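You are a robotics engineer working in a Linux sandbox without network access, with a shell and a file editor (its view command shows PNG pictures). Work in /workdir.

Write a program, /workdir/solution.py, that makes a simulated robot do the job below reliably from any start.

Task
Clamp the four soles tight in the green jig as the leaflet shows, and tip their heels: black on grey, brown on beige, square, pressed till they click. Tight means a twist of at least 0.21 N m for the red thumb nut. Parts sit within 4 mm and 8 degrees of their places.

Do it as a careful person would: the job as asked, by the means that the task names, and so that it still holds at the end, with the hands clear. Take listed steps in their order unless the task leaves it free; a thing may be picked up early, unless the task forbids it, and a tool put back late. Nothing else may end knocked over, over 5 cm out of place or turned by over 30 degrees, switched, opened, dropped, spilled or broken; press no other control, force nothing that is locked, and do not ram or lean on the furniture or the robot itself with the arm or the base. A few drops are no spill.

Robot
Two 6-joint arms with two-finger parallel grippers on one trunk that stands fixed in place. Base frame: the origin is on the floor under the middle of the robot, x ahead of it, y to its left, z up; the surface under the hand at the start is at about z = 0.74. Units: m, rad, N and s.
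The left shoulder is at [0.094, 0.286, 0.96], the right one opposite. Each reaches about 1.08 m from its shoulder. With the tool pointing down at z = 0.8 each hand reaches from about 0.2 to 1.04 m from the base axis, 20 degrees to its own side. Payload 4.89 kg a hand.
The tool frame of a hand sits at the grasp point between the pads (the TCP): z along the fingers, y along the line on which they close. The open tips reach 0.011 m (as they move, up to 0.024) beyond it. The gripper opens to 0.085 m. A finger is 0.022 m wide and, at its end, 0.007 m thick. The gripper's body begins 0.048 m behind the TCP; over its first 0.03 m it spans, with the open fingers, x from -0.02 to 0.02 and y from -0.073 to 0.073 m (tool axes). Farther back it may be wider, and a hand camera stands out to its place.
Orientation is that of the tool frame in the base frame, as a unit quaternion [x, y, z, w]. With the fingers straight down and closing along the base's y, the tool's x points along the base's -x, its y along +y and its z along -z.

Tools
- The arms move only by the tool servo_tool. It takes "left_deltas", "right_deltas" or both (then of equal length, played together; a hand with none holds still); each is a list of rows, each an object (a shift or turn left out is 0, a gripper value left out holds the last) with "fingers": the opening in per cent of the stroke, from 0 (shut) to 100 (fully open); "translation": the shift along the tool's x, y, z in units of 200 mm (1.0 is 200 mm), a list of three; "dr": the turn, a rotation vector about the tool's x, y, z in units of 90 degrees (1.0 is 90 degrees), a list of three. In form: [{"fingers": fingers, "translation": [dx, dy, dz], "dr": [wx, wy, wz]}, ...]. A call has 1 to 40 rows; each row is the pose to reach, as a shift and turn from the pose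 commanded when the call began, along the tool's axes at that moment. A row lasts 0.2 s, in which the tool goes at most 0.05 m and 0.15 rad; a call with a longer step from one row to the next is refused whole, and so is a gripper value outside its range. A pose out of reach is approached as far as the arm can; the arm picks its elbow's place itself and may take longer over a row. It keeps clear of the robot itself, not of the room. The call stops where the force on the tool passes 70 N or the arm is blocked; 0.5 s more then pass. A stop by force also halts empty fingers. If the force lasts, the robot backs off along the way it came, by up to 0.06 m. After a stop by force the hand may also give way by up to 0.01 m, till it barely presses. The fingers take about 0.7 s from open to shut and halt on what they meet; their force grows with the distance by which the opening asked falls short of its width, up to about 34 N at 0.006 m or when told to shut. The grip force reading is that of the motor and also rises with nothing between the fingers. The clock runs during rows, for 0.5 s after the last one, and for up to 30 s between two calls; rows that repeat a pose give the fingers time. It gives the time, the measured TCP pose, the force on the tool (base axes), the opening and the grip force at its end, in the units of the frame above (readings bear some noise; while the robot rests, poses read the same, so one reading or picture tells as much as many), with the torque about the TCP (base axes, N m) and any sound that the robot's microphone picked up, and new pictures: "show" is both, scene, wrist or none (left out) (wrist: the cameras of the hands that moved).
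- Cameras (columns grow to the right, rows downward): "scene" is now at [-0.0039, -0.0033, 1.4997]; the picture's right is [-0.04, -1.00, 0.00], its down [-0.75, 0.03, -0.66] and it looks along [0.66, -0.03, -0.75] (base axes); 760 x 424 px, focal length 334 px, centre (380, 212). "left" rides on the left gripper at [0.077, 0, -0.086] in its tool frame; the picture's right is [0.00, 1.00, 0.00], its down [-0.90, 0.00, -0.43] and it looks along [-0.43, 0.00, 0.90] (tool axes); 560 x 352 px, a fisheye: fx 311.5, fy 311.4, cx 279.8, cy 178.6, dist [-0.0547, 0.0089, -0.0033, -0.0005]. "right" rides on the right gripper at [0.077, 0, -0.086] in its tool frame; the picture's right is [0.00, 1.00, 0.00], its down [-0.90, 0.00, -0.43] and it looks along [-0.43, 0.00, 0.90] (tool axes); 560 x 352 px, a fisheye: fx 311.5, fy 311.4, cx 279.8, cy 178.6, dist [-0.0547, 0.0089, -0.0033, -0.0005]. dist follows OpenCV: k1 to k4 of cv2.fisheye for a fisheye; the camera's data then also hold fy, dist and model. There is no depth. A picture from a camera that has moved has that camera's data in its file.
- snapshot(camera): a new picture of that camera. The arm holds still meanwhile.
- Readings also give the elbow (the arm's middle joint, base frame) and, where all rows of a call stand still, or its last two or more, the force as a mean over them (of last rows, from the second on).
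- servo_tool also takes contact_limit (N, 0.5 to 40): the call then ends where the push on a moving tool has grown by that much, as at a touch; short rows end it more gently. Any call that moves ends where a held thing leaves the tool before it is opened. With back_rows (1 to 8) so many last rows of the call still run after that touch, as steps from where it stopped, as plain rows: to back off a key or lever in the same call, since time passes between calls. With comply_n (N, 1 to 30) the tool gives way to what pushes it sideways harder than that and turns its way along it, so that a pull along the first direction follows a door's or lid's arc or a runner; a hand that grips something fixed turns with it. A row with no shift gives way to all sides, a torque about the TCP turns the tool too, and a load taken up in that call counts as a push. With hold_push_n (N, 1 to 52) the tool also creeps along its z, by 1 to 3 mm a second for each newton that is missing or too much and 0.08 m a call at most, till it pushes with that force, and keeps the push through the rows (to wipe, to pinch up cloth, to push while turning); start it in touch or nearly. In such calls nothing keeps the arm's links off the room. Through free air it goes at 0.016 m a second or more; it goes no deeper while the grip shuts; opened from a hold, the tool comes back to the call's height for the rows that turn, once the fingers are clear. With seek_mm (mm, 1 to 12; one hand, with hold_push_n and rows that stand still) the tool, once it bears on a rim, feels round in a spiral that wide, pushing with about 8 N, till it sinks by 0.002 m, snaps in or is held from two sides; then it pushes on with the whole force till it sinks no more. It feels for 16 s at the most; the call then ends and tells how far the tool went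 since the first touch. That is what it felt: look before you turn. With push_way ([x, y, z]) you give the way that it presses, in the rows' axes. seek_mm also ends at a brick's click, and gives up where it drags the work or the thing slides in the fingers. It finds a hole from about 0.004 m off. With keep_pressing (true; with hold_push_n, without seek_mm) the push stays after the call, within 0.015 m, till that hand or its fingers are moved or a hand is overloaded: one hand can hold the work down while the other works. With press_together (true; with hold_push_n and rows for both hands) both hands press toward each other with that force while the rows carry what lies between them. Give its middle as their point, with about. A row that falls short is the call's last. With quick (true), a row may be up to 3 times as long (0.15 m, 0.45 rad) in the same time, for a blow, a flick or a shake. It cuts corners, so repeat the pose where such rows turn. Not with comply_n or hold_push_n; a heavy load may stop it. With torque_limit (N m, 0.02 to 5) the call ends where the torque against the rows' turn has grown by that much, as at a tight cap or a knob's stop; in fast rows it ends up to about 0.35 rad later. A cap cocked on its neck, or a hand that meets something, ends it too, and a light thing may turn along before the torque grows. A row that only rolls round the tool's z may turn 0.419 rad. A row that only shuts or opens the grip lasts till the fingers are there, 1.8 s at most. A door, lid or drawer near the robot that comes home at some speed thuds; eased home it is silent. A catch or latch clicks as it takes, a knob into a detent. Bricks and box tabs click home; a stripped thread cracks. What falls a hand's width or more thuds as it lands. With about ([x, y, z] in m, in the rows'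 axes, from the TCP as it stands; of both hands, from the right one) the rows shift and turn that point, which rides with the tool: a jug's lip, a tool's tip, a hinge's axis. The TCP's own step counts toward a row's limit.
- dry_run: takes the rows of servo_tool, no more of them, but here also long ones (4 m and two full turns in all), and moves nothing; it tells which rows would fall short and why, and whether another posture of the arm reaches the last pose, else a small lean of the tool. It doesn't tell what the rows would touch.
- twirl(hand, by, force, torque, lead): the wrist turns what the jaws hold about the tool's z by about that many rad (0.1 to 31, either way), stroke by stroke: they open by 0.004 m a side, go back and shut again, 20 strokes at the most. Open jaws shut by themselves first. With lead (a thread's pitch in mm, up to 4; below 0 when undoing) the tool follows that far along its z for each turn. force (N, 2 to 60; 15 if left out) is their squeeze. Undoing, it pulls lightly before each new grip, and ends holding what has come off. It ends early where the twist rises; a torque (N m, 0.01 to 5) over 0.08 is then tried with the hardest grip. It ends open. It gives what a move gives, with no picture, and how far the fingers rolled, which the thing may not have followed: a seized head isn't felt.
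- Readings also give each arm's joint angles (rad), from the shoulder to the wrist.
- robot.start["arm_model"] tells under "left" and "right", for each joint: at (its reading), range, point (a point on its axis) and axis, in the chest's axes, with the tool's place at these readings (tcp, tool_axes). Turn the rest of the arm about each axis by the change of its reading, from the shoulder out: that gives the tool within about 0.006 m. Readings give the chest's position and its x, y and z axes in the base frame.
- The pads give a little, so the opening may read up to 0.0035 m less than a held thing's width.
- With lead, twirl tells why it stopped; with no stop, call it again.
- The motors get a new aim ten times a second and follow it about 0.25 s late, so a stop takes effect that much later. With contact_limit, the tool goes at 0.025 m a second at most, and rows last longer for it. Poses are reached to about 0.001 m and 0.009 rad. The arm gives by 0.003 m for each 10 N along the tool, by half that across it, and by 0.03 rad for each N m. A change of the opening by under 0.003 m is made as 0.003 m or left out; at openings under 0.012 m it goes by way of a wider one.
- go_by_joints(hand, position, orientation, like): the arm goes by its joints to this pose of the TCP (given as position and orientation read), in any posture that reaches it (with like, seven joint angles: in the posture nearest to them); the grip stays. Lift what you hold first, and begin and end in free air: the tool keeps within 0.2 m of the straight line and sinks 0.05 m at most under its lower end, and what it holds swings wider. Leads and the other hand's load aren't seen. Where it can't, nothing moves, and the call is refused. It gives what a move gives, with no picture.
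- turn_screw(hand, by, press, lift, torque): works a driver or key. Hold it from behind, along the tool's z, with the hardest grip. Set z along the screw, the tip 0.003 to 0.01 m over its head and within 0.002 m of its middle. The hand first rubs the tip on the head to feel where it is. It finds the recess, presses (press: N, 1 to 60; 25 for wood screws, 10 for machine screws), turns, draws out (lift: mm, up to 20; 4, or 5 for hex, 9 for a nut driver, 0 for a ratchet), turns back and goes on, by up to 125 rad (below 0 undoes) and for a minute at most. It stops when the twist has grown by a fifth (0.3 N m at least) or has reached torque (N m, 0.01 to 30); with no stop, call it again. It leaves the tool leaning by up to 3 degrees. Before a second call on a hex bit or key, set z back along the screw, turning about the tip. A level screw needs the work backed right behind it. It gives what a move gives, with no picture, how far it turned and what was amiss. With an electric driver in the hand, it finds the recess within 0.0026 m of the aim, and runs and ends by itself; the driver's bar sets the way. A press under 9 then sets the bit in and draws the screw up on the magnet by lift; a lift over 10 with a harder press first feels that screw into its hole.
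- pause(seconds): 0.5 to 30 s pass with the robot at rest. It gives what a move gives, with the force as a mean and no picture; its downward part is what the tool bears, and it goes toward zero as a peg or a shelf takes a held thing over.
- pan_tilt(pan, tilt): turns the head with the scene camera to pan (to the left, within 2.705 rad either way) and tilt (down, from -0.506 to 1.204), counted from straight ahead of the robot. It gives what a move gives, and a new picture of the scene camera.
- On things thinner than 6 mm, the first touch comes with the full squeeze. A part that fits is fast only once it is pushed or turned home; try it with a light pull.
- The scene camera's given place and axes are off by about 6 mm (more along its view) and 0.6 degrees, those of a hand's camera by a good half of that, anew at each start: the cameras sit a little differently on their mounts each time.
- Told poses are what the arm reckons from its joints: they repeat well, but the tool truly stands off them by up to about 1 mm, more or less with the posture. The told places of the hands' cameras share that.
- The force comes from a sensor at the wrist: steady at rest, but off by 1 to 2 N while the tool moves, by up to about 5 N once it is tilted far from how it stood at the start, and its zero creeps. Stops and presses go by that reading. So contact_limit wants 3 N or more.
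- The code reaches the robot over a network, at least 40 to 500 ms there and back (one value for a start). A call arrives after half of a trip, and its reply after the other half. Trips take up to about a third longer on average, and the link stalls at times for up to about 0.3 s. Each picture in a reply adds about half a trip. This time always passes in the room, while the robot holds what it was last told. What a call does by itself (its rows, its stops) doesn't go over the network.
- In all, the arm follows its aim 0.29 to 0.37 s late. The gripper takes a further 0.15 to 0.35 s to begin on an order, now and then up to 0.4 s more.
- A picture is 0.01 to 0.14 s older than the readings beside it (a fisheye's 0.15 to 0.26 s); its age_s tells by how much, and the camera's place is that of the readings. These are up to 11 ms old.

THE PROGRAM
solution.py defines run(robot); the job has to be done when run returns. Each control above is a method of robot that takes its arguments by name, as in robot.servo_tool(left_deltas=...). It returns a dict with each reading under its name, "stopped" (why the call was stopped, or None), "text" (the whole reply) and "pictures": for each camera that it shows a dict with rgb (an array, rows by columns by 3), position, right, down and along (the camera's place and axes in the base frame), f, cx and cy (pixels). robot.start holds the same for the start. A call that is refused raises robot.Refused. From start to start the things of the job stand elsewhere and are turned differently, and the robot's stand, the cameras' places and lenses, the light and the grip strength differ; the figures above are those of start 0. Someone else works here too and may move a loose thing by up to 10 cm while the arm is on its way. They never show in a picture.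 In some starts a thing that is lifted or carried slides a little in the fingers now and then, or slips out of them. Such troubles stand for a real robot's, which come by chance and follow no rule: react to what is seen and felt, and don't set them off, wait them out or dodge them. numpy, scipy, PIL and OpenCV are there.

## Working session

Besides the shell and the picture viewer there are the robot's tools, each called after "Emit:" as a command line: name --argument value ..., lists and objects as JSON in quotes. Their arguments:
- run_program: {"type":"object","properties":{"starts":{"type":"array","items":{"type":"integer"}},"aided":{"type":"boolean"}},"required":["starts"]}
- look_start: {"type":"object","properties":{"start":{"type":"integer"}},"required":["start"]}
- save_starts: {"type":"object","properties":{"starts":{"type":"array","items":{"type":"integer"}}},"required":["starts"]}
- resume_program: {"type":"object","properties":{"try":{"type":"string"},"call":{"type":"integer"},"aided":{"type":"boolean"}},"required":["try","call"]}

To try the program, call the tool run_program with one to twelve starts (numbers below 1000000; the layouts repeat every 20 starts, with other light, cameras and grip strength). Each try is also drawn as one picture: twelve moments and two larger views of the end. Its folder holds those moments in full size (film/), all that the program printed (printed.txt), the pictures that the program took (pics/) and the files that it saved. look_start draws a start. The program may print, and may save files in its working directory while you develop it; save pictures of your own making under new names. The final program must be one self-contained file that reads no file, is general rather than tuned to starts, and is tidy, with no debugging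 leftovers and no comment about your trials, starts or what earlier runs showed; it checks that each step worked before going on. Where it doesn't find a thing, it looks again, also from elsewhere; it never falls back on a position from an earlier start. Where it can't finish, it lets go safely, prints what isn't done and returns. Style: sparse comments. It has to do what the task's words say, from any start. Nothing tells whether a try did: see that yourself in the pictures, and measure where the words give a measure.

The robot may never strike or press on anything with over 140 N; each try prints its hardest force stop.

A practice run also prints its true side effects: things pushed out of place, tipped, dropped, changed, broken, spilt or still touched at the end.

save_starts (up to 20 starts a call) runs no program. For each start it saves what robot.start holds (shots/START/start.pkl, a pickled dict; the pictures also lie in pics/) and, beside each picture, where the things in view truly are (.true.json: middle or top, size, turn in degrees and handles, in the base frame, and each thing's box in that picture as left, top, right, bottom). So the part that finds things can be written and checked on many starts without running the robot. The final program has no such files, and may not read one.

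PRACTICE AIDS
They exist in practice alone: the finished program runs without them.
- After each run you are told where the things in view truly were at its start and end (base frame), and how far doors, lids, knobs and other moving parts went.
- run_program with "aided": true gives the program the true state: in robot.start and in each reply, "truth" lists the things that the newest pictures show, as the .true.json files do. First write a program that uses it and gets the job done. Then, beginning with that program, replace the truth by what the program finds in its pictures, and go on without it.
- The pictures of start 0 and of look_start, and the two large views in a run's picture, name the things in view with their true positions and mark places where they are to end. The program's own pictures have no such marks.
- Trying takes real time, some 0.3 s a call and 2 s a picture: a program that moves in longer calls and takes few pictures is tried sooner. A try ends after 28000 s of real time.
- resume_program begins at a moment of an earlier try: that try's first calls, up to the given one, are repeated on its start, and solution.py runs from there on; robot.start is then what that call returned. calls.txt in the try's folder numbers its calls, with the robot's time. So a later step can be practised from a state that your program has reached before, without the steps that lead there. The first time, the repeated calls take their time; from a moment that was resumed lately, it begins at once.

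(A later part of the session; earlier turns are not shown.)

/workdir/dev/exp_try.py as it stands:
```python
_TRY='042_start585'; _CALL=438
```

```bash
cd /workdir; cat src/f_bench.py src/g_hands.py
```

```text
# ---------------------------------------------------------------- looking

# Where an arm looks from: ahead of and outward from the jig, height over the table, outward yaw, pitch.
JIG_VIEWS = ((-0.04, 0.03, 0.24, 0.0, -0.3), (-0.04, 0.05, 0.17, 1.5, 0.0), (-0.04, -0.02, 0.17, -1.5, 0.0),
             (0.09, 0.08, 0.17, 0.0, -0.1))
SIDE_VIEWS = ((-0.2, 0.12, 0.24, 0.0, -0.2), (-0.12, 0.34, 0.24, 0.0, -0.2), (0.02, 0.38, 0.24, 0.0, -0.2),
              (0.17, 0.37, 0.26, 0.0, -0.2), (0.15, 0.33, 0.2, -1.3, 0.0))
SEEKING_VIEWS = ((-0.04, 0.17, 0.0, -0.15), (0.0, 0.17, 1.3, -0.15), (0.0, 0.17, -1.3, -0.15))
CLUTTER_HEIGHTS = (0.03, 0.06, 0.09, 0.12)
MAPPED = 0.7


class Bench:
    """What is known of the table, and the looking that keeps it so."""

    def __init__(self, robot):
        self.robot = robot
        self.arms = [Arm(robot, "left"), Arm(robot, "right")]
        kinds = itertools.product(("grey", "beige"), ("left", "right"))
        self.soles = [Sole(hand, colour, slot) for (colour, hand), slot in zip(kinds, SLOTS)]
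        self.bar, self.nuts = Bar(), [Nut(stud) for stud in STUDS]
        self.tips = [Tip(colour) for colour in ("black", "black", "brown", "brown")]
        self.parts = self.soles + [self.bar] + self.nuts + self.tips
        self.leaflet, self.other_leaflet = Leaflet("leaflet", (0, 0.25)), Leaflet("other leaflet", (0.55, 2))
        self.things = [self.leaflet, self.other_leaflet, Holder("tip holder")] + self.parts
        self.jig = self.table = None
        self.clutter, self.mistaken, self.rounds = [], [], 0

    def terrain(self, *without, clutter=True):
        if self.jig is None:
            return Terrain(self.clutter)
        solids = [solid for thing in self.things if thing not in without for solid in thing.standing()]
        solids += [apply(self.jig, solid) for solid in JIG_SOLIDS] + self.clutter * clutter
        return Terrain(solids, self.table[:, 0].max() - 0.005)

    def on_table(self, place, margin):
        return cv2.pointPolygonTest(self.table, (float(place[0]), float(place[1])), True) > margin

    def park(self, arm):
        if not arm.parked:
            self.travel(arm, tool_pose([0.42, 0.6 * arm.outward, 1.0]), FULL_OPENING)
            arm.parked = True

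    def go(self, arm, goal, opening=FULL_OPENING, **options):
        """Brings the empty hand to the goal, the other one out of its way first."""
        self.park(self.arms[arm is self.arms[0]])
        arm.parked = False
        self.travel(arm, goal, opening, **options)

    def travel(self, arm, goal, opening, **options):
        points = np.vstack([hand_points(opening), hand_points(min(round(arm.opening, 3), FULL_OPENING))])
        corners = route(arm, goal, self.terrain(), points, self.jig)
        change = abs(opening - arm.opening) > 0.003
        if change and corners[0][2] > arm.pose[2, 3] + 0.002:
            arm.follow(corners[:1], rest=0)
        if not arm.follow(corners, opening=opening if change else None, **options):
            raise Trouble(f"the {arm.side} arm was stopped on its way")

    def look_from(self, arm, goal):
        self.go(arm, goal, show="wrist")
        return arm.picture()

    def find_jig(self):
        """Takes the jig and the table's outline roughly from the head camera; what stands behind the jig counts as tall."""
        self.clutter = [box((0, 2), (-2, 2), (TABLE, TABLE + CLUTTER_HEIGHTS[-1]))]
        for arm in self.arms:
            self.park(arm)
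        for pan, nod in ((0.0, 0.8), (0.3, 0.7), (-0.3, 0.7)):
            view = View(self.robot.pan_tilt(pan=pan, tilt=nod)["pictures"]["scene"])
            plan = Plan([view], (0.15, -0.95), (1.35, 1.15), 0.004)
            for jig, _ in plan.matches([(PLATE, "jig")], np.radians(np.arange(-20, 21, 2)), [JIG_TOP], 0.4)[:1]:
                self.jig, self.table = jig, plan.table_top(jig)
                self.clutter += [apply(jig, solid * [1, 5, 1] + [0.14, 0, 0]) for solid in Leaflet.solids]
                self.search(self.other_leaflet, plan)
                return
        raise Trouble("the jig is not to be seen")

    def tour(self, arm, stops):
        views, terrain = [], self.terrain()
        aside = 0.03 * (self.rounds > 0) * np.array([math.cos(2.4 * self.rounds), math.sin(2.4 * self.rounds)])
        for x, y, height, yaw, pitch in stops:
            place = np.r_[self.jig[:2, 3] + aside + [x, y * arm.outward], TABLE + height]
            for inward in np.arange(0, 0.25, 0.02):
                pose = tool_pose(place + inward * ([0.2, 0.42 * arm.outward, place[2]] - place) / 0.7, yaw * arm.outward, pitch)
                if terrain.headroom(apply(pose, hand_points(FULL_OPENING)), 9) > 0 and arm.posture(pose) is not None:
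                    views.append(self.look_from(arm, pose))
                    break
        return views

    def survey(self):
        """Looks the whole table over with both hands and seeks all that isn't where it was."""
        if self.jig is None:
            self.find_jig()
        views = []
        for arm in self.arms:
            seen = self.tour(arm, JIG_VIEWS)
            if arm.jig is None:
                jig, share = calibrate(seen, self.jig)
                if share < 0.5:
                    self.rounds += 1
                    raise Trouble("the marks on the jig are unclear")
                self.jig = arm.jig = jig
            views += seen + self.tour(arm, SIDE_VIEWS)
        both = self.arms[0].jig + self.arms[1].jig
        self.jig = placed(both[:3, 3] / 2, heading(both))
        self.table = Plan(views, self.jig[:2, 3] - MAPPED, self.jig[:2, 3] + MAPPED, 0.004).table_top(self.jig)
        plans = {cell: Plan(views, self.table.min(0) - 0.04, self.table.max(0) + 0.04, cell) for cell in (0.002, 0.004)}
        loose = [thing for thing in self.things if not thing.fast and thing is not self.other_leaflet]
        for thing in loose:
            if thing.pose is not None and self.measure(views, thing, thing.pose)[1] < 0.7 * thing.support:
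                thing.pose = None
        for thing in loose:
            if thing.pose is None:
                self.search(thing, plans[thing.cell])
        self.mistaken, self.rounds = [], self.rounds + 1
        if self.leaflet.pose is not None:
            self.map_clutter(plans[0.004])

    def map_clutter(self, plan):
        """Carves out what else stands on the table: nothing does where a view shows the bare top behind."""
        known = self.terrain(clutter=False).heights(plan.grid(TABLE), 14) > TABLE + 0.001
        inside = np.zeros(known.shape, np.uint8)
        cv2.fillConvexPoly(inside, np.rint((self.table - plan.low) / plan.cell)[:, ::-1].astype(np.int32), 1)
        inside = cv2.erode(inside, np.ones((9, 9))) > 0
        self.clutter = [apply(self.jig, box((-1, 1), (side * (MAPPED - 0.03), side * 2), (0, 0.15))) for side in (1, -1)]
        blocked = inside & plan.bare(TABLE)[1] & ~known
        for below, height in zip((0, *CLUTTER_HEIGHTS), CLUTTER_HEIGHTS):
            blocked = blocked & ~plan.bare(TABLE + below)[0]
            blocked = cv2.morphologyEx(blocked.astype(np.uint8), cv2.MORPH_OPEN, np.ones((3, 3))) > 0
            self.clutter += plan.strips(blocked, TABLE + height)

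    def terrain_of(self, things):
        return Terrain([solid for thing in things for solid in thing.standing()])

    def search(self, thing, plan):
        """Gives the thing the best pose that the plan's views offer and that nothing else takes."""
        thing.pose, best, small = None, 0, isinstance(thing, Small)
        ground, slopes = self.terrain(*self.nuts, *self.tips, clutter=False), self.terrain_of([self.leaflet, self.other_leaflet])
        clutter = Terrain(self.clutter if small and thing.last is not None else [])
        taken = [other.place for other in self.things if other.pose is not None and type(other) is type(thing)]
        taken += [place for name, place in self.mistaken if name == thing.name]
        if isinstance(thing, Tip):
            taken += [apply(sole.pose, RING) for sole in self.soles if sole.pose is not None]

        def allowed(pose, slack=0.03):
            place = pose[:3, 3]
            rays = np.array([view.toward(place) for view in plan.views if view.shows(place[None])[0] > 0.5]).reshape(-1, 3)
            known = any((np.linalg.norm(np.cross(rays, other - place), axis=1) < 0.009).all() for other in taken)
            grounded = not small or ground.heights(place) - slack < place[2] < ground.heights(place, 9) + 0.018 + slack
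            printed = slopes.heights(place) > TABLE + 0.015
            return self.on_table(place, -0.01) and grounded and not known and not printed and thing.belongs(inverse(self.jig) @ pose)

        if small and thing.seat is not None and thing.frame is not None:
            seat = thing.frame @ thing.seat @ placed(thing.proud * UP)
            pose, share = self.measure(plan.views, thing, seat)
            if share > thing.support and apart(pose[:3, 3], seat[:3, 3]) < 0.012:
                thing.pose, thing.seen = pose, False
                return
        for pose, score in plan.matches(thing.marks, [0] if small else thing.yaws, thing.levels, 0.2, allowed, thing.last):
            if score + 1.8 < best:
                break
            pose, share = self.measure(plan.views, thing, pose)
            enough = thing.support * (1.15 if clutter.heights(pose[:3, 3], 9) > TABLE + 0.001 else 0.7)
            if share > enough and score + 2 * share > best and allowed(pose, 0.006):
                thing.pose, thing.frame, thing.seen, best = pose, self.jig, False, score + 2 * share
                if small and share > 0.68:
                    break

    def viewpoints(self, arm, thing, yaw, pitch):
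        """Two free tool poses with all the thing's parts in sight from different sides, the first near these angles."""
        targets = middles(thing, thing.pose)
        middle, hand = targets.mean(0), hand_points(FULL_OPENING)
        patches = np.vstack([circle(target, 0.016, 6) for target in targets])
        terrain, others = self.terrain(), self.terrain(thing)
        options = []
        for turn, lean, back in itertools.product(np.radians(np.arange(-180, 180, 30)), (0, 0.25, 0.5, -0.25), (0, 0.03, 0.06, 0.1)):
            pose = tool_pose(middle, yaw + turn, lean) @ placed([0, 0, -thing.distance - back])
            if arm.sees(pose, patches):
                lines = np.linspace(targets + 0.006 * UP, np.tile(arm.eye(pose), (len(targets), 1)), 40)
                hidden = others.headroom(lines[1:].reshape(-1, 3)) < 0
                options.append((0.4 * abs(turn) + abs(lean - pitch) + 0.5 * abs(lean) + 12 * back + 2 * hidden, pose))
        chosen, ways = [], []
        for _, pose in sorted(options, key=lambda option: option[0]):
            way = (arm.eye(pose) - middle) / np.linalg.norm(arm.eye(pose) - middle)
            if (all(way @ other < math.cos(0.3) for other in ways) and terrain.headroom(apply(pose, hand), 9) > 0.008
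                    and arm.posture(pose) is not None):
                chosen.append(pose)
                ways.append(way)
                if len(chosen) == 2:
                    break
        return chosen

    def inspect(self, arm, thing, near=None):
        """Measures the thing from close by, ending near the given tool pose; seeks it round about if it is gone."""
        thing.seen = False
        for attempt in range(4):
            yaw, pitch = (tool_angles(arm.pose)[0], 0.0) if near is None else tool_angles(near)[:2]
            poses = self.viewpoints(arm, thing, yaw + 0.8 * attempt, pitch)
            if not poses:
                return
            views = [self.look_from(arm, pose) for pose in (poses if near is None else poses[::-1])]
            pose, share = self.measure(views, thing, thing.pose)
            if share > thing.support:
                thing.seen = np.linalg.norm(pose[:3, 3] - thing.place) < 0.015
                thing.pose, thing.frame = pose, arm.jig
                if thing.seen:
                    thing.last = thing.place
                    return
            elif not thing.fast and (attempt or share < 0.7 * thing.support):
                if attempt > 1:
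                    self.mistaken.append((thing.name, thing.place))
                self.seek(arm, thing)
        raise Trouble(f"the {thing.name} is not to be made out")

    def measure(self, views, thing, pose):
        """The thing's pose near this one, from the closest views that show it, with its support."""
        targets = middles(thing, pose)
        views = sorted((view for view in views if view.shows(targets).max() > 0.5), key=lambda view: np.linalg.norm(view.eye - targets.mean(0)))
        if not isinstance(thing, Small):
            return locate(views[:6], thing, pose)
        others = self.terrain_of(other for other in self.things if other is not thing and not isinstance(other, Small))
        views = ([view for view in views if others.headroom(np.linspace(targets[0] + 0.005 * UP, view.eye, 80)) > 0] or views)[:4]
        found, share = locate(views, thing, pose)
        seated = thing.over_seat(found)
        if views and share < 0.72:
            toppled, clearness = tumble(views, pose[:3, 3], thing.solids)
            if not seated or abs(toppled[2, 2]) < 0.8 and clearness - 0.12 > share:
                found, share = toppled, clearness - 0.12
        if views and not seated and abs(found[2, 2]) > 0.85:
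            found = max(found, found @ DOWN, key=lambda way: sum(thing.stem_shows(view, way) for view in views))
            found = self.rested(views, thing, found)
        sunk = thing.over_seat(found) and thing.off_seat(found)[2, 3] < -0.004
        settled = [other.place for other in self.parts if other is not thing and other.name == thing.name and (other.fast or other.seen)]
        if sunk or any(np.linalg.norm(place - found[:3, 3]) < 0.014 for place in settled):
            return found, 0.0
        head, colour = apply(found, skin(thing.solids[0], 0.003) * 0.5), thing.marks[0][1]
        alike = sum(likeness(view.sample(view.tones, view.project(head)[None]), colour).mean() / len(views) for view in views)
        return found, share * min(1, alike / 0.45) * min(1, 0.7 * len(views))

    def rested(self, views, thing, pose):
        """Corrects a small thing's pose by the flat ground that it stands on, if any."""
        level = placed(pose[:3, 3], heading(pose), roll=math.pi * (pose[2, 2] < 0))
        ground = self.terrain(*self.soles, *self.nuts, *self.tips).heights(pose[:3, 3])
        gap = apply(level, np.vstack(thing.solids))[:, 2].min() - ground
        if abs(gap) > 0.0055 or abs(pose[2, 2]) < 0.97:
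            return pose
        return fit(views, shifted(level, -gap * UP), thing.parts, (0.002, 0.002, 0, 0, 0, 0.1), (3, 2))[0]

    def seek(self, arm, thing):
        """Looks for the thing round the place where it was."""
        believed = thing.place
        place = thing.last = believed if thing.last is None else thing.last
        x, y = (place - self.jig[:3, 3])[:2] * [1, arm.outward]
        views = self.tour(arm, [(x + ahead, y, *rest) for ahead, *rest in SEEKING_VIEWS])
        self.search(thing, Plan(views, place - 0.3, place + 0.3, thing.cell))
        if thing.pose is None:
            self.mistaken.append((thing.name, believed))
            raise Trouble(f"the {thing.name} is gone")


# ---------------------------------------------------------------- choosing a grasp

Grasp = collections.namedtuple("Grasp", "tool axis openings square")
Move = collections.namedtuple("Move", "arm grasp opening release parting seating")
CRAMPED = {9: 0.0, 6: 0.03, 4: 0.1, 3: 0.2, 2: 0.4, 1: 0.7, 0: 1.2}
DETOUR = 4.0


def leaned(place, yaw, pitch, roll):
    """A tool pose that is pitched about its closing line, whatever its roll."""
    return tool_pose(place, yaw, 0, roll) @ placed([0, 0, 0], 0, -pitch)


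def pinch(part, axis, pitch, roll, depth):
    """The tool's pose with the pads round the part's point and their lowest corner that far below it."""
    sine, cosine = abs(math.sin(pitch)), math.cos(pitch)
    aside = (0.011 - depth / (sine + cosine)) * min(1, abs(pitch) / 0.45)
    beyond = (depth - (0.011 - aside) * sine) / cosine
    roll += np.clip(math.asin(axis[2]), -0.35, 0.35)
    pose = leaned(apply(part.pose, part.point), math.atan2(-axis[0], axis[1]), pitch, roll)
    return pose @ placed([-math.copysign(aside, pitch), 0, beyond - finger_reach(part.width)])


def hold_of(tool, part, axis):
    """The part's pose in the tool's frame once the pads have squared and centred it."""
    hold = inverse(tool) @ part.pose
    turn = turned(np.cross(axis @ tool[:3, :3], [0, 1, 0]))
    return rigid(turn @ hold[:3, :3], apply(hold, part.point) * [1, 0, 1]) @ placed(-part.point)


def awkwardness(arm, tool):
    yaw, pitch, roll = np.abs(tool_angles(tool))
    return 0.1 * yaw + 1.5 * (pitch + roll) - 0.3 * arm.outward * tool[1, 3]


class Planner:
    """Finds the roomiest way for one of the arms to take a part to its seat, or else to a free spot."""

    def __init__(self, bench, part):
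        self.bench, self.part, self.terrain, self.known = bench, part, bench.terrain(part), {}
        self.spots = self.free_spots()

    def free_spots(self):
        """Places on the bare table before the jig, within the reach of both arms, with yaws for the tool."""
        bench, small = self.bench, isinstance(self.part, Small)
        ground = np.vstack([skin(solid, 0.01) for solid in self.part.room]) * (1 if small else 1.15)
        spots = []
        for x, y in itertools.product((-0.25, -0.3, -0.35, -0.4), np.arange(-0.25, 0.26, 0.05)):
            spot = np.array([bench.jig[0, 3] + x, y, TABLE])
            points = apply(placed(spot, math.pi / 2), ground)
            if (self.terrain.heights(points, 9).max() < TABLE + 0.001 and apart(spot, self.part.place) > 0.03 * self.part.upright()
                    and all(bench.on_table(spot + corner, 0.02) for corner in (points.min(0) - spot, points.max(0) - spot))):
                spots.append((abs(y) + abs(x + 0.3) + 0.3 * apart(spot, self.part.place), spot))
        shared = (spot for _, spot in sorted(spots, key=lambda pair: pair[0])
                  if all(arm.posture(tool_pose(spot + 0.05 * UP)) is not None for arm in bench.arms))
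        yaws = np.radians([0, 60, -60, 120, -120] if small else [90, -90])
        return list(itertools.product(itertools.islice(shared, 2), yaws))

    def fit_hand(self, arm, tool, openings):
        """The cost of having the hand there, and the opening that suits the place."""
        key = arm.side, openings, (tool[:3] + 0.1234).round(3).tobytes()
            best = math.inf, None
            for rank, opening in enumerate(openings):
                room = self.terrain.clearance(apply(tool, np.vstack([hand_points(opening), hand_points(self.part.width)])))
                cost = 0.25 * rank + CRAMPED.get(room, 1.5 - 2 * room)
                if room > -self.part.graze and cost < best[0]:
                    best = cost, opening
            rise = max(0.08, 0.02 - self.terrain.headroom(apply(tool, hand_points(FULL_OPENING)), 9))
            able = best[1] and all(arm.posture(shifted(tool, step * UP)) is not None for step in (rise, 0))
            self.known[key] = (best[0] + 3 * (rise - 0.08), best[1]) if able else (math.inf, None)

    def releases(self, arm, grasp, seating):
        """Tool poses for letting go, each with a cost and whether the part is then in its seat."""
        part, hold = self.part, hold_of(grasp.tool, self.part, grasp.axis)
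        for turn in part.turns if seating and grasp.square else ():
            yield 0.0, arm.jig @ part.seat @ placed(part.proud * UP, turn) @ inverse(hold), True
        if grasp.square:
            leans = [(pitch, 0.0, cost) for pitch, cost in part.ways_down(hold)]
        else:
            leans = [(tool_angles(grasp.tool)[1], roll, cost) for roll, cost in part.rightings(hold)]
        for pitch, roll, cost in leans:
            tool = leaned([0, 0, 0], 0, pitch, roll)
            lowest = apply(tool @ hold, np.vstack(part.solids))[:, 2].min()
            fall = max(0.0, lowest + 0.0012 - apply(tool, hand_points(part.width))[:, 2].min())
            for spot, yaw in self.spots if fall < 0.015 else ():
                tool = leaned([0, 0, 0], yaw, pitch, roll)
                yield DETOUR + cost + 100 * fall, shifted(tool, spot - np.r_[(tool @ hold)[:2, 3], lowest - fall]), False

    def square_grasps(self):
        part = self.part
        for axis, pitch, roll, (rank, depth) in itertools.product(part.grip_axes(), part.leans(), part.rolls, enumerate(part.depths)):
            for along in part.alongs:
                tool = shifted(pinch(part, axis, pitch, roll, depth), along * part.pose[:3, 0])
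                yield 0.3 * rank + 100 * abs(along), Grasp(tool, axis, part.openings, True)

    def rough_grasps(self):
        """Any hold on a part that lies too cramped or too askew for a square one, best below its widest line."""
        part = self.part
        points = np.vstack(part.standing()) - part.place
        for axis in apply(placed([0, 0, 0], heading(part.pose)), circle(np.zeros(3), 1, 16)):
            across = points @ axis
            opening = round(2 * np.abs(across).max() + 0.005, 3)
            if opening > FULL_OPENING:
                continue
            widest = min(points[side > side.max() - 0.002, 2].max() for side in (across, -across))
            for pitch, aside, rise in itertools.product((0, 0.3, -0.3), (0, 0.005, -0.005, 0.009, -0.009), (0.002, 0.006, 0.01, 0.014)):
                end = points[:, 2].min() + rise
                tool = pinch(part, axis, pitch, 0, -end) @ placed([aside, 0, 0])
                yield 60 * (abs(aside) + rise) + 2 * (end > widest - 0.002), Grasp(tool, axis, (opening,), False)

    def best(self, seating, favourite=None):
        return self.choose(self.square_grasps(), seating, favourite) or self.choose(self.rough_grasps(), False, favourite)

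    def choose(self, grasps, seating, favourite):
        part, options, best, least = self.part, [], None, math.inf
        for cost, grasp in grasps:
            cost += 0.4 * sum(np.abs((grasp.tool - failed) * [1, 1, 1, 25]).max() < 0.1 for failed in part.failed_grasps)
            options += [(cost + awkwardness(arm, grasp.tool) - 0.5 * (arm is favourite), arm, grasp) for arm in self.bench.arms]
        for cost, arm, grasp in sorted(options, key=lambda option: option[0]):
            if cost + DETOUR * (not seating) - 0.15 > least:
                break
            cramped, opening = self.fit_hand(arm, grasp.tool, grasp.openings)
            if opening is None:
                continue
            releases = [(cost + cramped + more + awkwardness(arm, release) + 0.1 * np.linalg.norm(turn_of(inverse(grasp.tool) @ release)),
                         release, seats) for more, release, seats in self.releases(arm, grasp, seating) if -release[2, 2] > 0.35]
            for total, release, seats in sorted(releases, key=lambda option: option[0]):
                if total >= least:
                    break
                cramped, parting = self.fit_hand(arm, release, part.partings or grasp.openings)
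                if total + cramped < least:
                    best, least = Move(arm, grasp, opening, release, parting, seats), total + cramped
        return best

    def slides(self, body):
        """Shifts that take the part freely to where a plain grasp has room, each with a cost."""
        part, terrain = self.part, self.terrain
        hands = [apply(pinch(part, axis, 0, 0, part.depths[0]), hand_points(part.openings[0])) for axis in part.grip_axes()]

        def sunk(shift):
            return (terrain.heights(body + shift) > body[:, 2] + 0.003).sum()

        for way in circle(np.zeros(3), 1, 24):
            for length in np.arange(0.006, 0.12, 0.006):
                if sunk(length * way) > sunk(0) or not self.bench.on_table(part.place + length * way, 0.02):
                    break
                room = max(terrain.clearance(hand + length * way) for hand in hands)
                yield CRAMPED.get(room, 1.5 - room / 10) + 5 * length, (length + 0.002) * way
                if room == 9:
                    break

    def drag(self):
        """An arm, the pose in which its shut fingers rest on the part's top, and the shift that draws it into the open."""
        body = apply(self.part.pose, self.part.body())
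        near = body[np.linalg.norm((body - apply(self.part.pose, self.part.point))[:, :2], axis=1) < 0.02]
        crest = near[near[:, 2] > near[:, 2].max() - 0.0015].mean(0)
        options = []
        for yaw, pitch, aside in itertools.product(np.radians(np.arange(-180, 180, 15)), (0, 0.3, -0.3), (0, 0.007, -0.007)):
            tool = tool_pose(crest, yaw, pitch) @ placed([aside, 0, -finger_reach(0)])
            options += [(awkwardness(arm, tool) + 50 * abs(aside), arm, tool) for arm in self.bench.arms]
        options = [(arm, tool) for _, arm, tool in sorted(options, key=lambda option: option[0])
                   if self.terrain.clearance(apply(tool, hand_points(0))) >= 0 and arm.posture(tool) is not None]
        for _, shift in sorted(self.slides(body), key=lambda option: option[0]):
            for arm, tool in options:
                hands = apply(tool, hand_points(0)) + np.linspace(0.25, 1, 4)[:, None, None] * shift
                if self.terrain.headroom(hands) > 0.001 and arm.posture(shifted(tool, shift)) is not None:
                    return arm, tool, shift
        raise Trouble(f"the {self.part.name} can't be got at")
```

```bash
cd /workdir; cat src/h_job.py; cat dev/res.sh dev/build.sh dev/sum.sh dev/exp_debug.py
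```

```text
# ---------------------------------------------------------------- the job

TIGHT = 0.3
PITCH = 1.25
PRESSES = (20, 30, 40, 50)


class Job(Bench):
    def __init__(self, robot):
        super().__init__(robot)
        self.tries = collections.Counter()

    def steps(self):
        """What is left to do, in the leaflet's order: its name, how it is done and whether all else waits for it."""
        for part in [self.leaflet] + self.parts:
            if part.pose is None:
                yield f"find the {part.name}", (self.survey,), False
        for part in self.soles + [self.bar] + self.nuts:
            if not part.fast and not (part.seen and part.sits()):
                for other in self.in_the_way(part):
                    yield f"move the {other.name} aside", (self.put_aside, other), False
                yield f"put the {part.name} in its place", (self.put, part), True
        for twists in (1, 2):
            for nut in self.nuts:
                if nut.twists < twists:
                    yield "tighten a red nut", (self.tighten, nut), True
        for tip, sole in zip(self.tips, self.soles):
            if not tip.fast:
                if not (tip.seen and tip.sits()):
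                    yield f"set a {tip.name} on the {sole.name}", (self.put, tip), False
                else:
                    yield f"press the {tip.name} into the {sole.name}", (self.press, tip), False

    def work(self):
        while True:
            for name, (act, *parts), vital in self.steps():
                known = all(part.pose is not None for part in parts)
                if known and self.tries[(act, *parts)] < (5 if act in (self.survey, self.put_aside) else 12):
                    break
                if vital:
                    return
            else:
                return
            self.tries[(act, *parts)] += 1
            done = self.attempt(name, act, *parts)
            if not done and parts and self.tries[(act, *parts)] % 4 == 3:
                self.attempt("look the table over", self.survey)

    def attempt(self, name, act, *parts):
        try:
            act(*parts)
        except Trouble as trouble:
            print(f"Trying to {name}: {trouble}.")
            self.let_go()
            return False
        return True

    def in_the_way(self, part):
        """Loose parts that lie on this one or in its seat, and small ones that stand where long ones are to pass."""
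        long = [other for other in self.soles + [self.bar] if other.pose is not None and not other.sits()]
        room = [apply(other.pose, solid) for other in long for solid in other.room]
        room += [apply(self.jig, PLATE * 1.05) for _ in long[:1]]
        for other in self.parts:
            if other is part or other.pose is None or other.fast or part.pose is None or part.sits() and other.sits():
                continue
            if isinstance(other, Small):
                blocks = not part.sits() and overlap(other.standing(), room)
            else:
                above = apply(other.pose, other.point)[2] > apply(part.pose, part.point)[2] + 0.008
                seated = [apply(self.jig @ part.seat, solid) for solid in part.solids]
                blocks = (above and overlap(other.standing(), part.standing())
                          or not other.sits() and overlap(other.standing(), seated))
            if blocks:
                yield other

    def nearest_arm(self, place):
        able = [arm for arm in self.arms if arm.posture(tool_pose(place + 0.1 * UP)) is not None]
        return min(able or self.arms, key=lambda arm: 0.1 * arm.parked - arm.outward * place[1])

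    def put(self, part):
        if part.sits():
            self.inspect(self.nearest_arm(part.place), part)
        else:
            self.bring(part, True)

    def put_aside(self, part):
        self.bring(part, False)

    def find_hole(self, arm, tip):
        """Takes the tip's seat from the ring in its heel."""
        sole = self.soles[self.tips.index(tip)]
        if arm is not None and apart(tip.place, apply(sole.pose, RING)) > 0.02:
            with contextlib.suppress(Trouble):
                self.inspect(arm, sole)
        tip.seat = inverse(sole.frame) @ sole.pose @ placed(RING + 0.0025 * UP)

    def bring(self, part, seating):
        """Takes the part to its seat, or aside where that isn't asked or no hand can do it in one go."""
        if seating and isinstance(part, Tip):
            self.find_hole(None, part)
        move, looked = Planner(self, part).best(seating), []
        while (arm := move.arm if move else self.nearest_arm(part.place)) not in looked:
            if move and move.seating and isinstance(part, Tip):
                self.find_hole(arm, part)
            self.inspect(arm, part, move and move.grasp.tool)
            looked.append(arm)
            if seating and (part.sits() or any(self.tries[self.put_aside, other] == 0 for other in self.in_the_way(part))):
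                return
            move = Planner(self, part).best(seating, arm)
        if not part.seen:
            raise Trouble(f"the {part.name} is out of sight")
        if move is None:
            return self.drag(part)
        planned = hold_of(move.grasp.tool, part, move.grasp.axis)
        self.take(arm, part, move)
        self.set_down(arm, move.release @ planned @ inverse(arm.hold), move.parting, move.seating)
        if move.seating:
            self.inspect(arm, part)

    def approach(self, arm, tool, opening, rise):
        """Brings the empty hand exactly over this pose, clear of what stands there."""
        level = self.terrain().level(arm.coordinates(tool), hand_points(opening), 0.008)
        hover = shifted(tool, max(rise, level - tool[2, 3]) * UP)
        self.go(arm, hover, opening)
        if not opening:
            arm.grip(0)
        arm.settle(hover)

    def touch(self, arm, tool):
        """Sets the shut fingers on what lies under this pose."""
        self.approach(arm, tool, 0, 0.012)
        arm.lower(tool[2, 3] - 0.008, 3, 0.002)

    def drag(self, part):
        arm, tool, shift = Planner(self, part).drag()
        self.touch(arm, tool)
        part.pose, part.seen = shifted(part.pose, shift), False
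        arm.shift(-0.0025 * UP, rest=0)
        arm.shift(shift, step=0.004, contact_limit=20)
        arm.withdraw()

    def take(self, arm, part, move):
        tool, axis, _, square = move.grasp
        part.failed_grasps.append(tool)
        self.approach(arm, tool, move.opening, 0.024)
        short = arm.lower(tool[2, 3], 5, 0.003)
        part.seen = False
        if short > 0.003:
            raise Trouble(f"the fingers met something above the {part.name}")
        arm.settle(shifted(tool, (short + 0.001) * UP) if arm.stopped else tool, 0.0008)
        arm.grip(0)
        arm.least, most = part.widths if square else (0.001, move.opening)
        if not arm.least < arm.opening < most:
            arm.grip(move.opening)
            raise Trouble(f"the {part.name} wasn't caught")
        part.failed_grasps.clear()
        arm.load, arm.hold, arm.origin = part, hold_of(arm.pose, part, axis), (arm.pose, move.opening)

    def check_load(self, arm):
        part = arm.load
        part.pose, part.frame = arm.pose @ arm.hold, arm.jig
        part.last = part.place
        if arm.opening < arm.least or "left the tool" in arm.stopped:
            arm.grip(0)
        if arm.opening < arm.least:
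            arm.load = None
            for other in self.parts:
                other.seen &= other.fast or other.pose is None or apart(other.place, part.place) > 0.3
            self.seek(arm, part)
            raise Trouble(f"the {part.name} slipped out")

    def carry(self, arm, goal):
        """Brings the load to just above the goal, along a low way."""
        part, terrain = arm.load, self.terrain(arm.load)
        points = np.vstack([hand_points(part.width), apply(arm.hold, part.body())])
        hover = shifted(goal, max(0.012, terrain.level(arm.coordinates(goal), points, 0.008) - goal[2, 3]) * UP)
        for _ in range(4):
            rows = route(arm, hover, terrain, points, self.jig)
            arrived = arm.follow(rows[:1], step=0.015, rest=0) and arm.follow(rows[1:], step=0.02, rest=0)
            self.check_load(arm)
            if arrived:
                arm.settle(hover)
                self.check_load(arm)
                return
        raise Trouble(f"the {part.name} was held up on its way")

    def set_down(self, arm, goal, opening, seating):
        part = arm.load
        self.carry(arm, goal)
        short = arm.lower(goal[2, 3] - 0.005, part.touch, part.pace) - 0.005
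        if seating and isinstance(part, Tip) and short > part.shy:
            short = arm.lower(goal[2, 3] - 0.005, 2 * part.touch, part.pace) - 0.005
        for reach in (3, 5) if seating else ():
            self.check_load(arm)
            if short < part.shy:
                break
            arm.push(10, 5, seek_mm=reach)
            short = arm.lower(goal[2, 3] - 0.005, part.touch, part.pace) - 0.005
        self.check_load(arm)
        if seating and short > 0.0035 and isinstance(part, Small):
            raise Trouble(f"the {part.name} doesn't go in")
        arm.load = None
        arm.grip(opening)
        arm.withdraw()

    def let_go(self):
        """Leaves no load in a hand: it goes back to where it came from."""
        for arm in self.arms:
            for _ in range(2):
                try:
                    if arm.load is not None:
                        self.set_down(arm, *arm.origin, False)
                except Trouble as trouble:
                    print(f"Putting a part back: {trouble}.")
            if arm.load is not None:
                arm.lower(TABLE + 0.025, 4, 0.004)
                arm.grip(arm.origin[1])
                arm.load = None

    def tighten(self, nut):
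        stud = (self.jig @ nut.seat)[:3, 3]
        arm = self.nearest_arm(stud)
        for part in self.soles + [self.bar, nut]:
            part.fast = True
        height = nut.off_seat()[2, 3]
        grasp = tool_pose(apply(arm.jig @ nut.seat, (height + finger_reach(nut.width) - 0.006) * UP))
        self.approach(arm, grasp, nut.openings[0], 0.024)
        if arm.lower(grasp[2, 3], 5, 0.003) > 0.003:
            raise Trouble("the fingers met something above the nut")
        arm.settle(grasp)
        for _ in range(6):
            arm.twirl(12, TIGHT)
            tight = "torque asked for" in arm.stopped
            grasp = tool_pose([*grasp[:2, 3], max(arm.pose[2, 3], grasp[2, 3] - height - 0.002)], tool_angles(arm.pose)[0])
            if tight:
                break
            arm.settle(grasp)
        arm.grip(nut.openings[0])
        arm.withdraw()
        self.inspect(arm, nut)
        if not tight or nut.off_seat()[2, 3] > 0.003:
            raise Trouble("the nut isn't down yet")
        nut.twists += 1

    def press(self, tip):
        arm = self.nearest_arm(tip.place)
        top = apply(arm.jig @ inverse(tip.frame) @ tip.pose, 0.0025 * UP)
        tip.seen = False
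        self.touch(arm, tool_pose(top + finger_reach(0) * UP))
        for force in PRESSES:
            arm.push(force, 10)
            clicked = "heard" in arm.reply["text"]
            if clicked:
                tip.pose = shifted(tip.pose, -tip.off_seat()[2, 3] * UP)
                break
        arm.shift(0.07 * UP)
        self.inspect(arm, tip)
        sunk = tip.off_seat()[2, 3] < 0.002
        if not (tip.sits() and (clicked or sunk)):
            if tip.sits() and self.tries[self.press, tip] % 2 == 0:
                self.put_aside(tip)
            raise Trouble(f"the {tip.name} didn't click")
        tip.fast = True

    def finish(self):
        self.let_go()
        for arm in sorted(self.arms, key=lambda arm: arm.parked):
            try:
                self.park(arm)
            except Trouble as trouble:
                print(f"Drawing back: {trouble}.")
        undone = dict.fromkeys(name for name, _, _ in self.steps())
        print("Not done: " + "; ".join(undone) + "." if undone else "The soles are clamped and the heels are tipped.")


def run(robot):
    job = Job(robot)
    try:
        job.work()
    finally:
        job.finish()
#!/bin/bash
t=$1; c=$2; shift; shift; cd /workdir; echo "_TRY='$t'; _CALL=$c" > dev/exp_try.py; dev/build.sh exp_debug.py "$@" exp_try.py exp_resume.py
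#!/bin/bash
cd /workdir; cat src/*.py > solution.py; for f in "$@"; do cat dev/$f >> solution.py; done; python3 -m py_compile solution.py
#!/bin/bash
for d in /workdir/runs/$1_start*; do echo "== $(basename $d)"; grep -h "!!\|INJECT\|DRAG\|ROUGH\|passed its limit\|END" $d/log.txt | sed -e 's/Trying to //; s/  */ /g; s/\[ /[/g; s/ \]/]/g' | grep -v "slipped out" | cut -c1-${2:-130}; done


# ---- debug wrapper (development only)
import time as _time, pickle as _pickle
np.set_printoptions(precision=4, suppress=True, linewidth=200)
_S = dict(n=0, t=0, truth={}, shots=[], seeks=[], cpu=_time.process_time())
_HOVER = False
_print = print
_LOG = open('log.txt', 'w')
def _log(*a): _print('[%d %.0fs]' % (_S['n'], _S['t']), *a, file=_LOG, flush=True)
def print(*a): _log('!!', *a); _print(*a)
class _Robot:
    def __init__(s, r): s.r = r; s.start = r.start; s.Refused = r.Refused
    def __getattr__(s, name):
        def call(**k):
            _S['n'] += 1
            r = getattr(s.r, name)(**k); _S['t'] = r.get('t', _S['t'])
            extra = [l for l in r['text'].split('\n') if not l.startswith(('left_', 'right_', 'chest', 'head', 't:')) and 'pics/' not in l and 'picture' not in l and 'joints allow' not in l]
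            opts = {a: b for a, b in k.items() if 'deltas' not in a and a not in ('show', 'push_way')}
            side = k.get('hand') or ('left' if 'left_deltas' in k else 'right')
            if extra or opts and name != 'pan_tilt' and list(opts) != ['contact_limit']:
                _log('   ', name, opts, side, np.array(r[side + '_position']), 'F', r[side + '_contact_force'], 'w', r[side + '_gripper_width'], '|'.join(e.split('; the commanded')[0].replace('the force on the tool changed by as much as was asked', 'touch') for e in extra)[:230])
            return r
        return call
def _truth(thing, truth, pose):
    key = {'clamp bar': 'clamp bar', 'red nut': 'red thumb', 'tip holder': 'tip holder', 'leaflet': 'leaflet', 'black tip': 'black peg', 'brown tip': 'brown peg'}.get(thing.name, thing.name[:-5])
    ts = [t for t in truth or [] if key in t['name']]
    if not ts: return ''
    t = min(ts, key=lambda t: np.linalg.norm(t['centre'] - pose[:3, 3]))
    P = placed(t['centre'], np.radians(t['yaw']))
    if isinstance(thing, Sole): P = P @ placed([0, .0012 if 'left' in thing.name else -.0012, -.023], np.pi)
    if isinstance(thing, Small): P = shifted(P, pose[:3, 2] * (.006 if isinstance(thing, Tip) else .0033))
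    per = {Sole: 360, Bar: 180, Tip: 90}.get(type(thing), .001)
    return 'TRUE err %s yaw %.1f tilt %s' % (np.round((pose - P)[:3, 3] * 1000, 1), wrapped(np.degrees(heading(pose)) - np.degrees(heading(P)), per), t['tilt'])
def _off(thing, pose, frame):
    if thing.seat is None or frame is None: return ''
    o = inverse(frame @ thing.seat) @ pose
    return 'seat %s %.1f' % (np.round(o[:3, 3] * 1000, 1), wrapped(np.degrees(heading(o)), 360 / len(thing.turns))) if np.linalg.norm(o[:3, 3]) < .03 else ''
def _wrap(cls, name, before=None, after=None):
    old = getattr(cls, name)
    def new(self, *a, **k):
        if before: before(self, *a, **k)
        r = old(self, *a, **k)
        if after: after(self, r, *a, **k)
        return r
    setattr(cls, name, new)
def _pic(self, v):
    v.truth = self.reply.get('truth'); v.side = self.side
    v.shot = dict(side=self.side, pic={k: x for k, x in self.reply['pictures'][self.side].items() if k != 'rgb'}, tool=self.pose, w=self.opening, truth=v.truth, mount=self.lens.mount, call=_S['n'])
_wrap(Arm, 'picture', after=_pic)
def _state(self): return dict(jig=self.jig, ajig=self.jig, table=self.table, clutter=self.clutter, things=[t.pose for t in self.things], seats=[getattr(t, 'seat', None) for t in self.things], frames=[t.frame for t in self.things])
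def _measured(self, r, views, thing, prior):
    import sys
    if sys._getframe(2).f_code.co_name != 'inspect': return
    arm = [a for a in self.arms if a.side == views[0].side][0]
    _log('  saw', thing.name, 'q%.2f' % r[1], r[0][:3, 3], 'yaw %.0f tilt %.1f' % (np.degrees(heading(r[0])), np.degrees(tilt(r[0]))), 'moved %.1f' % (1000 * np.linalg.norm(r[0][:3, 3] - thing.place)), _off(thing, r[0], arm.jig), _truth(thing, views[-1].truth, r[0]))
    _S['shots'].append(dict(name=thing.name, index=self.things.index(thing), prior=thing.pose, pose=r[0], q=r[1], views=[v.shot for v in views], **_state(self)))
_wrap(Bench, 'measure', after=_measured)
_wrap(Bench, 'survey', after=lambda self, r: _pickle.dump(dict(clutter=self.clutter, table=self.table, jig=self.jig, things=[(t.name, t.pose) for t in self.things]), open('map%d.pkl' % self.rounds, 'wb')))
_wrap(Bench, 'survey', after=lambda self, r: _log('SURVEY jig', self.jig[:2, 3], [(t.name, None if t.pose is None else np.round(t.place, 3).tolist()) for t in self.things]))
def _searched(self, r, thing, plan):
    import sys
    if sys._getframe(2).f_code.co_name == 'seek':
        _S['seeks'].append(dict(name=thing.name, index=self.things.index(thing), at=plan.low + .3, far=[v.shot for v in plan.views], **_state(self)))
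_wrap(Bench, 'search', after=_searched)
_wrap(Arm, 'grip', after=lambda self, r, o: _log('    shut on', self.opening, self.pose[:3, 3]) if o == 0 and self.opening < .0155 and __import__('sys')._getframe(2).f_code.co_name == 'take' else None)
_wrap(Bench, 'seek', before=lambda self, arm, t: _log('SEEK', t.name, t.place), after=lambda self, r, arm, t: _log('  found', t.place, 'tilt %.0f' % np.degrees(tilt(t.pose))))
for _n in ('put', 'put_aside', 'tighten', 'press'):
    _wrap(Job, _n, before=lambda self, p, n=_n: _log(n.upper(), p.name, p.place, 'cpu %.0f' % (_time.process_time() - _S['cpu'])))
_wrap(Job, 'take', before=lambda self, arm, p, m: _log('  take', arm.side, m.grasp.tool[:3, 3], np.round(tool_angles(m.grasp.tool), 2), m.opening, '' if m.grasp.square else 'ROUGH', '->', m.release[:3, 3], np.round(tool_angles(m.release), 2), m.parting, m.seating),
      after=lambda self, r, arm, p, m: _log('  held w', arm.opening, 'off', np.round((arm.pose - m.grasp.tool)[:3, 3] * 1000, 1)))
def _hover(self, r, arm, g):
    t = ''
    if 'truth' in self.robot.start and _HOVER:
        arm.servo([{}], show='both'); t = _truth(arm.load, arm.reply['truth'], arm.pose @ arm.hold)
    _log('  hover off', np.round((arm.pose - g)[:3, 3] * 1000, 1), 'w', arm.opening, t)
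_wrap(Job, 'carry', after=_hover)
_run = run
def run(robot):
    try: _run(_Robot(robot))
    finally:
        _log('END cpu %.0f' % (_time.process_time() - _S['cpu']))
        _pickle.dump(dict(start={k: v for k, v in robot.start.items()}, shots=_S['shots'], seeks=_S['seeks']), open('odd.pkl', 'wb'))
_wrap(Planner, 'drag', after=lambda self, r: _log('  DRAG', self.part.name, r[0].side, r[1][:3, 3], np.round(tool_angles(r[1]), 2), r[2]))
```

```bash
cd /workdir; cat dev/exp_resume.py; dev/res.sh 044_start592 447; grep -n "\[44[0-9] \|\[45[0-9] " runs/044_start592/log.txt | cut -c1-200
```

```text
_run2 = run
def run(robot):
    start = robot.servo_tool(left_deltas=[{}], right_deltas=[{}], show='wrist')
    start['arm_model'] = robot.start.get('arm_model') or _pickle.load(open('/workdir/runs/%s/odd.pkl' % _TRY, 'rb'))['start']['arm_model']
    class R:
        Refused = robot.Refused
        def __getattr__(s, n): return getattr(robot, n)
    r = R(); r.start = start
    _run2(r)
_init = Job.__init__
def _restored(self, robot):
    _init(self, robot)
    d = _pickle.load(open('/workdir/runs/%s/odd.pkl' % _TRY, 'rb'))
    all_ = sorted(d['shots'] + d['seeks'], key=lambda s: (s.get('views') or s['far'])[-1]['call'])
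    s = [s for s in all_ if (s.get('views') or s['far'])[-1]['call'] <= _CALL][-1]
    self.jig, self.table, self.clutter, self.rounds = s['jig'], s['table'], s['clutter'], 1
    for t, p, se, f in zip(self.things, s['things'], s['seats'], s['frames']):
        t.pose, t.frame = p, f
        if se is not None: t.seat = se
    th = self.things[s['index']]
    if th.pose is None: th.pose, th.frame = placed(np.r_[s['at'], TABLE + .04], math.pi / 2), self.jig
    for t in self.parts: t.seen = t is not th and t.sits()
    if isinstance(th, Tip) and all(n.sits() for n in self.nuts):
        for t in self.parts: t.fast = t.seen
        for n in self.nuts: n.twists = 2
    for a in self.arms:
        a.jig = self.jig
        for x in all_:
            v = (x.get('views') or x['far'])[-1]
            if v['side'] == a.side: a.lens.mount = v['mount']
        a.picture()
Job.__init__ = _restored
176:[444 1624s]   saw brown tip q0.00 [0.8238 0.009  0.7958] yaw 1 tilt 11.8 moved 10.4 seat [ 0.1 -0.3 -4.3] 0.5 
177:[444 1624s] SEEK brown tip [0.8227 0.0091 0.8061]
178:[447 1638s]   found [ 0.9059 -0.1041  0.7558] tilt 124
179:[449 1653s]   saw brown tip q0.45 [ 0.9091 -0.1069  0.7514] yaw -40 tilt 147.7 moved 6.1  
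180:[449 1653s] SEEK brown tip [ 0.9059 -0.1041  0.7558]
181:[452 1668s]   found [ 0.9059 -0.1041  0.7558] tilt 124
182:[454 1682s]   saw brown tip q0.14 [ 0.9051 -0.1061  0.7634] yaw 21 tilt 36.9 moved 7.9  
183:[454 1682s] SEEK brown tip [ 0.9059 -0.1041  0.7558]
184:[457 1697s] !! Trying to set a brown tip on the right beige sole: the brown tip is gone.
```

```bash
cd /workdir; sed -n 160,200p runs/044_start592/log.txt | cut -c1-200
```

```text
[401 1460s]   take right [ 0.457  -0.1     0.7731] [-0.01 -0.   -0.  ] 0.028  -> [0.825  0.0073 0.8246] [0.01 0.   0.  ] 0.028 True
[407 1470s]   held w 0.0181 off [ 0.3 -0.1 -0.2]
[409 1478s] INJECT brown tip [ 0.8257 -0.0552  0.8016]
[413 1484s] SEEK brown tip [ 0.826  -0.0394  0.8291]
[417 1498s]   found [ 0.8036 -0.1234  0.7468] tilt 90
[417 1498s] !! Trying to set a brown tip on the right beige sole: the brown tip slipped out.
[417 1498s] PUT brown tip [ 0.8036 -0.1234  0.7468] cpu 159
[420 1521s]   saw right beige sole q0.97 [0.7185 0.0084 0.752 ] yaw 1 tilt 0.0 moved 2.3 seat [1.1 0.  0. ] 0.5 
[422 1532s]   saw brown tip q0.77 [ 0.8024 -0.1206  0.7488] yaw 164 tilt 87.7 moved 3.6  
[425 1555s]   saw right beige sole q0.98 [0.7197 0.0066 0.7516] yaw 0 tilt 0.2 moved 2.1 seat [ 0.8 -0.  -0.4] 0.5 
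[427 1565s]   saw brown tip q0.76 [ 0.804  -0.1226  0.7496] yaw 25 tilt 90.0 moved 2.7  
[427 1565s]   take left [ 0.799  -0.1142  0.772 ] [ 1.97 -0.8  -0.06] 0.028  -> [0.8013 0.0091 0.8153] [0.01 0.77 0.  ] 0.028 True
[433 1593s]   held w 0.0183 off [0.2 0.2 0.3]
[437 1607s]   hover off [-0.3  0.  15. ] w 0.0183 
[438 1610s]     servo_tool {'contact_limit': 3} left [0.8002 0.009  0.8182] F [-0.6, 0.8, 1.1] w 0.0183 stopped in row 16 (left hand): touch
[439 1613s]     servo_tool {'contact_limit': 6} left [0.7999 0.009  0.8158] F [0.9, 0.6, 1.4] w 0.0183 stopped in row 8 (left hand): touch
[444 1624s]   saw brown tip q0.00 [0.8238 0.009  0.7958] yaw 1 tilt 11.8 moved 10.4 seat [ 0.1 -0.3 -4.3] 0.5 
[444 1624s] SEEK brown tip [0.8227 0.0091 0.8061]
[447 1638s]   found [ 0.9059 -0.1041  0.7558] tilt 124
[449 1653s]   saw brown tip q0.45 [ 0.9091 -0.1069  0.7514] yaw -40 tilt 147.7 moved 6.1  
[449 1653s] SEEK brown tip [ 0.9059 -0.1041  0.7558]
[452 1668s]   found [ 0.9059 -0.1041  0.7558] tilt 124
[454 1682s]   saw brown tip q0.14 [ 0.9051 -0.1061  0.7634] yaw 21 tilt 36.9 moved 7.9  
[454 1682s] SEEK brown tip [ 0.9059 -0.1041  0.7558]
[457 1697s] !! Trying to set a brown tip on the right beige sole: the brown tip is gone.
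[476 1784s] SURVEY jig [0.7569 0.15  ] [('leaflet', [0.934, 0.138, 0.74]), ('other leaflet', [0.961, 0.962, 0.74]), ('tip holder', [0.905, -0.166, 0.74]), ('left grey sole', [0.717, 0.293, 0.752]), ('
[496 1891s] SURVEY jig [0.7569 0.15  ] [('leaflet', [0.934, 0.138, 0.74]), ('other leaflet', [0.961, 0.962, 0.74]), ('tip holder', [0.905, -0.166, 0.74]), ('left grey sole', [0.717, 0.293, 0.752]), ('
[496 1891s] PUT brown tip [0.8259 0.1113 0.7932] cpu 251
[499 1925s]   saw brown tip q0.73 [0.8243 0.1017 0.7984] yaw 179 tilt 15.5 moved 11.0  
[499 1925s]   take left [0.83   0.096  0.8275] [-0.8  0.3  0. ] 0.029 ROUGH -> [ 0.465  -0.      0.7832] [0.  0.3 0. ] 0.029 False
[505 1941s]     shut on 0.0 [0.8298 0.0959 0.828 ]
[506 1943s] !! Trying to set a brown tip on the right beige sole: the brown tip wasn't caught.
[526 2021s] SURVEY jig [0.7569 0.15  ] [('leaflet', [0.934, 0.138, 0.74]), ('other leaflet', [0.961, 0.962, 0.74]), ('tip holder', [0.905, -0.166, 0.74]), ('left grey sole', [0.717, 0.293, 0.752]), ('
[526 2021s] PUT brown tip [0.8243 0.1017 0.7984] cpu 268
[529 2042s]   saw brown tip q0.77 [0.8236 0.1028 0.7997] yaw 179 tilt 0.0 moved 1.9  
[529 2042s]   take left [0.8178 0.0972 0.8287] [ 0.77 -0.3   0.  ] 0.029 ROUGH -> [ 0.4489 -0.      0.7832] [ 0.  -0.3  0. ] 0.029 False
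[536 2062s]     shut on 0.0 [0.8173 0.097  0.8289]
[537 2063s] !! Trying to set a brown tip on the right beige sole: the brown tip wasn't caught.
[537 2063s] PUT brown tip [0.8236 0.1028 0.7997] cpu 278
[540 2081s]   saw brown tip q0.32 [0.8236 0.1028 0.8009] yaw -2 tilt 2.3 moved 1.2  
[540 2081s] SEEK brown tip [0.8236 0.1028 0.7997]
```

```bash
cd /workdir; dev/res.sh 044_start592 444; echo built
```

```text
built
```

Emit:
resume_program --try "044_start592" --call 444

```text
start 592: the program ran to its end; ended at 1851 s after 72 calls; force stops 0; side effects: none; picture: runs/045_start592/film.png
truly, at the start (base frame, m): left grey sandal sole middle [0.718, 0.413, 0.763], turned -178.0 degrees; right grey sandal sole middle [0.718, -0.113, 0.763], turned 179.0 degrees; left beige sandal sole middle [0.718, 0.519, 0.763], turned 179.0 degrees; right beige sandal sole middle [0.638, -0.249, 0.763], turned 177.0 degrees; clamp bar middle [0.9, 0.15, 0.747], turned -90.0 degrees; red thumb nut middle [0.964, 0.457, 0.749], turned -153.0 degrees; red thumb nut middle [0.726, 0.599, 0.749], turned 90.0 degrees; black peg tip middle [0.809, 0.071, 0.76], turned -97.0 degrees; black peg tip middle [0.739, 0.161, 0.76], turned -86.0 degrees; brown peg tip middle [0.954, -0.099, 0.748], turned -128.0 degrees; brown peg tip middle [0.669, -0.002, 0.76], turned 158.0 degrees; tip holder middle [0.905, -0.165, 0.753], turned -90.0 degrees
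truly, at the end (base frame, m): left grey sandal sole middle [0.718, 0.294, 0.775], turned -180.0 degrees; right grey sandal sole middle [0.718, 0.197, 0.775], turned -180.0 degrees; left beige sandal sole middle [0.719, 0.104, 0.775], turned 180.0 degrees; right beige sandal sole middle [0.718, 0.006, 0.775], turned 180.0 degrees; clamp bar middle [0.758, 0.15, 0.773], turned -90.0 degrees; red thumb nut middle [0.758, 0.055, 0.789], turned -177.0 degrees; red thumb nut middle [0.758, 0.245, 0.789], turned 63.0 degrees; black peg tip middle [0.823, 0.293, 0.794], turned -90.0 degrees; black peg tip middle [0.824, 0.198, 0.794], turned -90.0 degrees; brown peg tip middle [0.825, 0.102, 0.794], turned -1.0 degrees; brown peg tip middle [0.824, 0.007, 0.794], turned 178.0 degrees; seat core middle [0.65, 0.675, 0.748], turned -90.0 degrees; cavity block middle [0.65, 0.752, 0.766], turned -90.0 degrees; water coupling middle [0.745, 0.675, 0.772], turned 90.0 degrees; cavity block middle [0.75, 0.752, 0.766], turned 90.0 degrees; copper sprue bush middle [0.8, 0.675, 0.762], turned -90.0 degrees
The soles are clamped and the heels are tipped.
```

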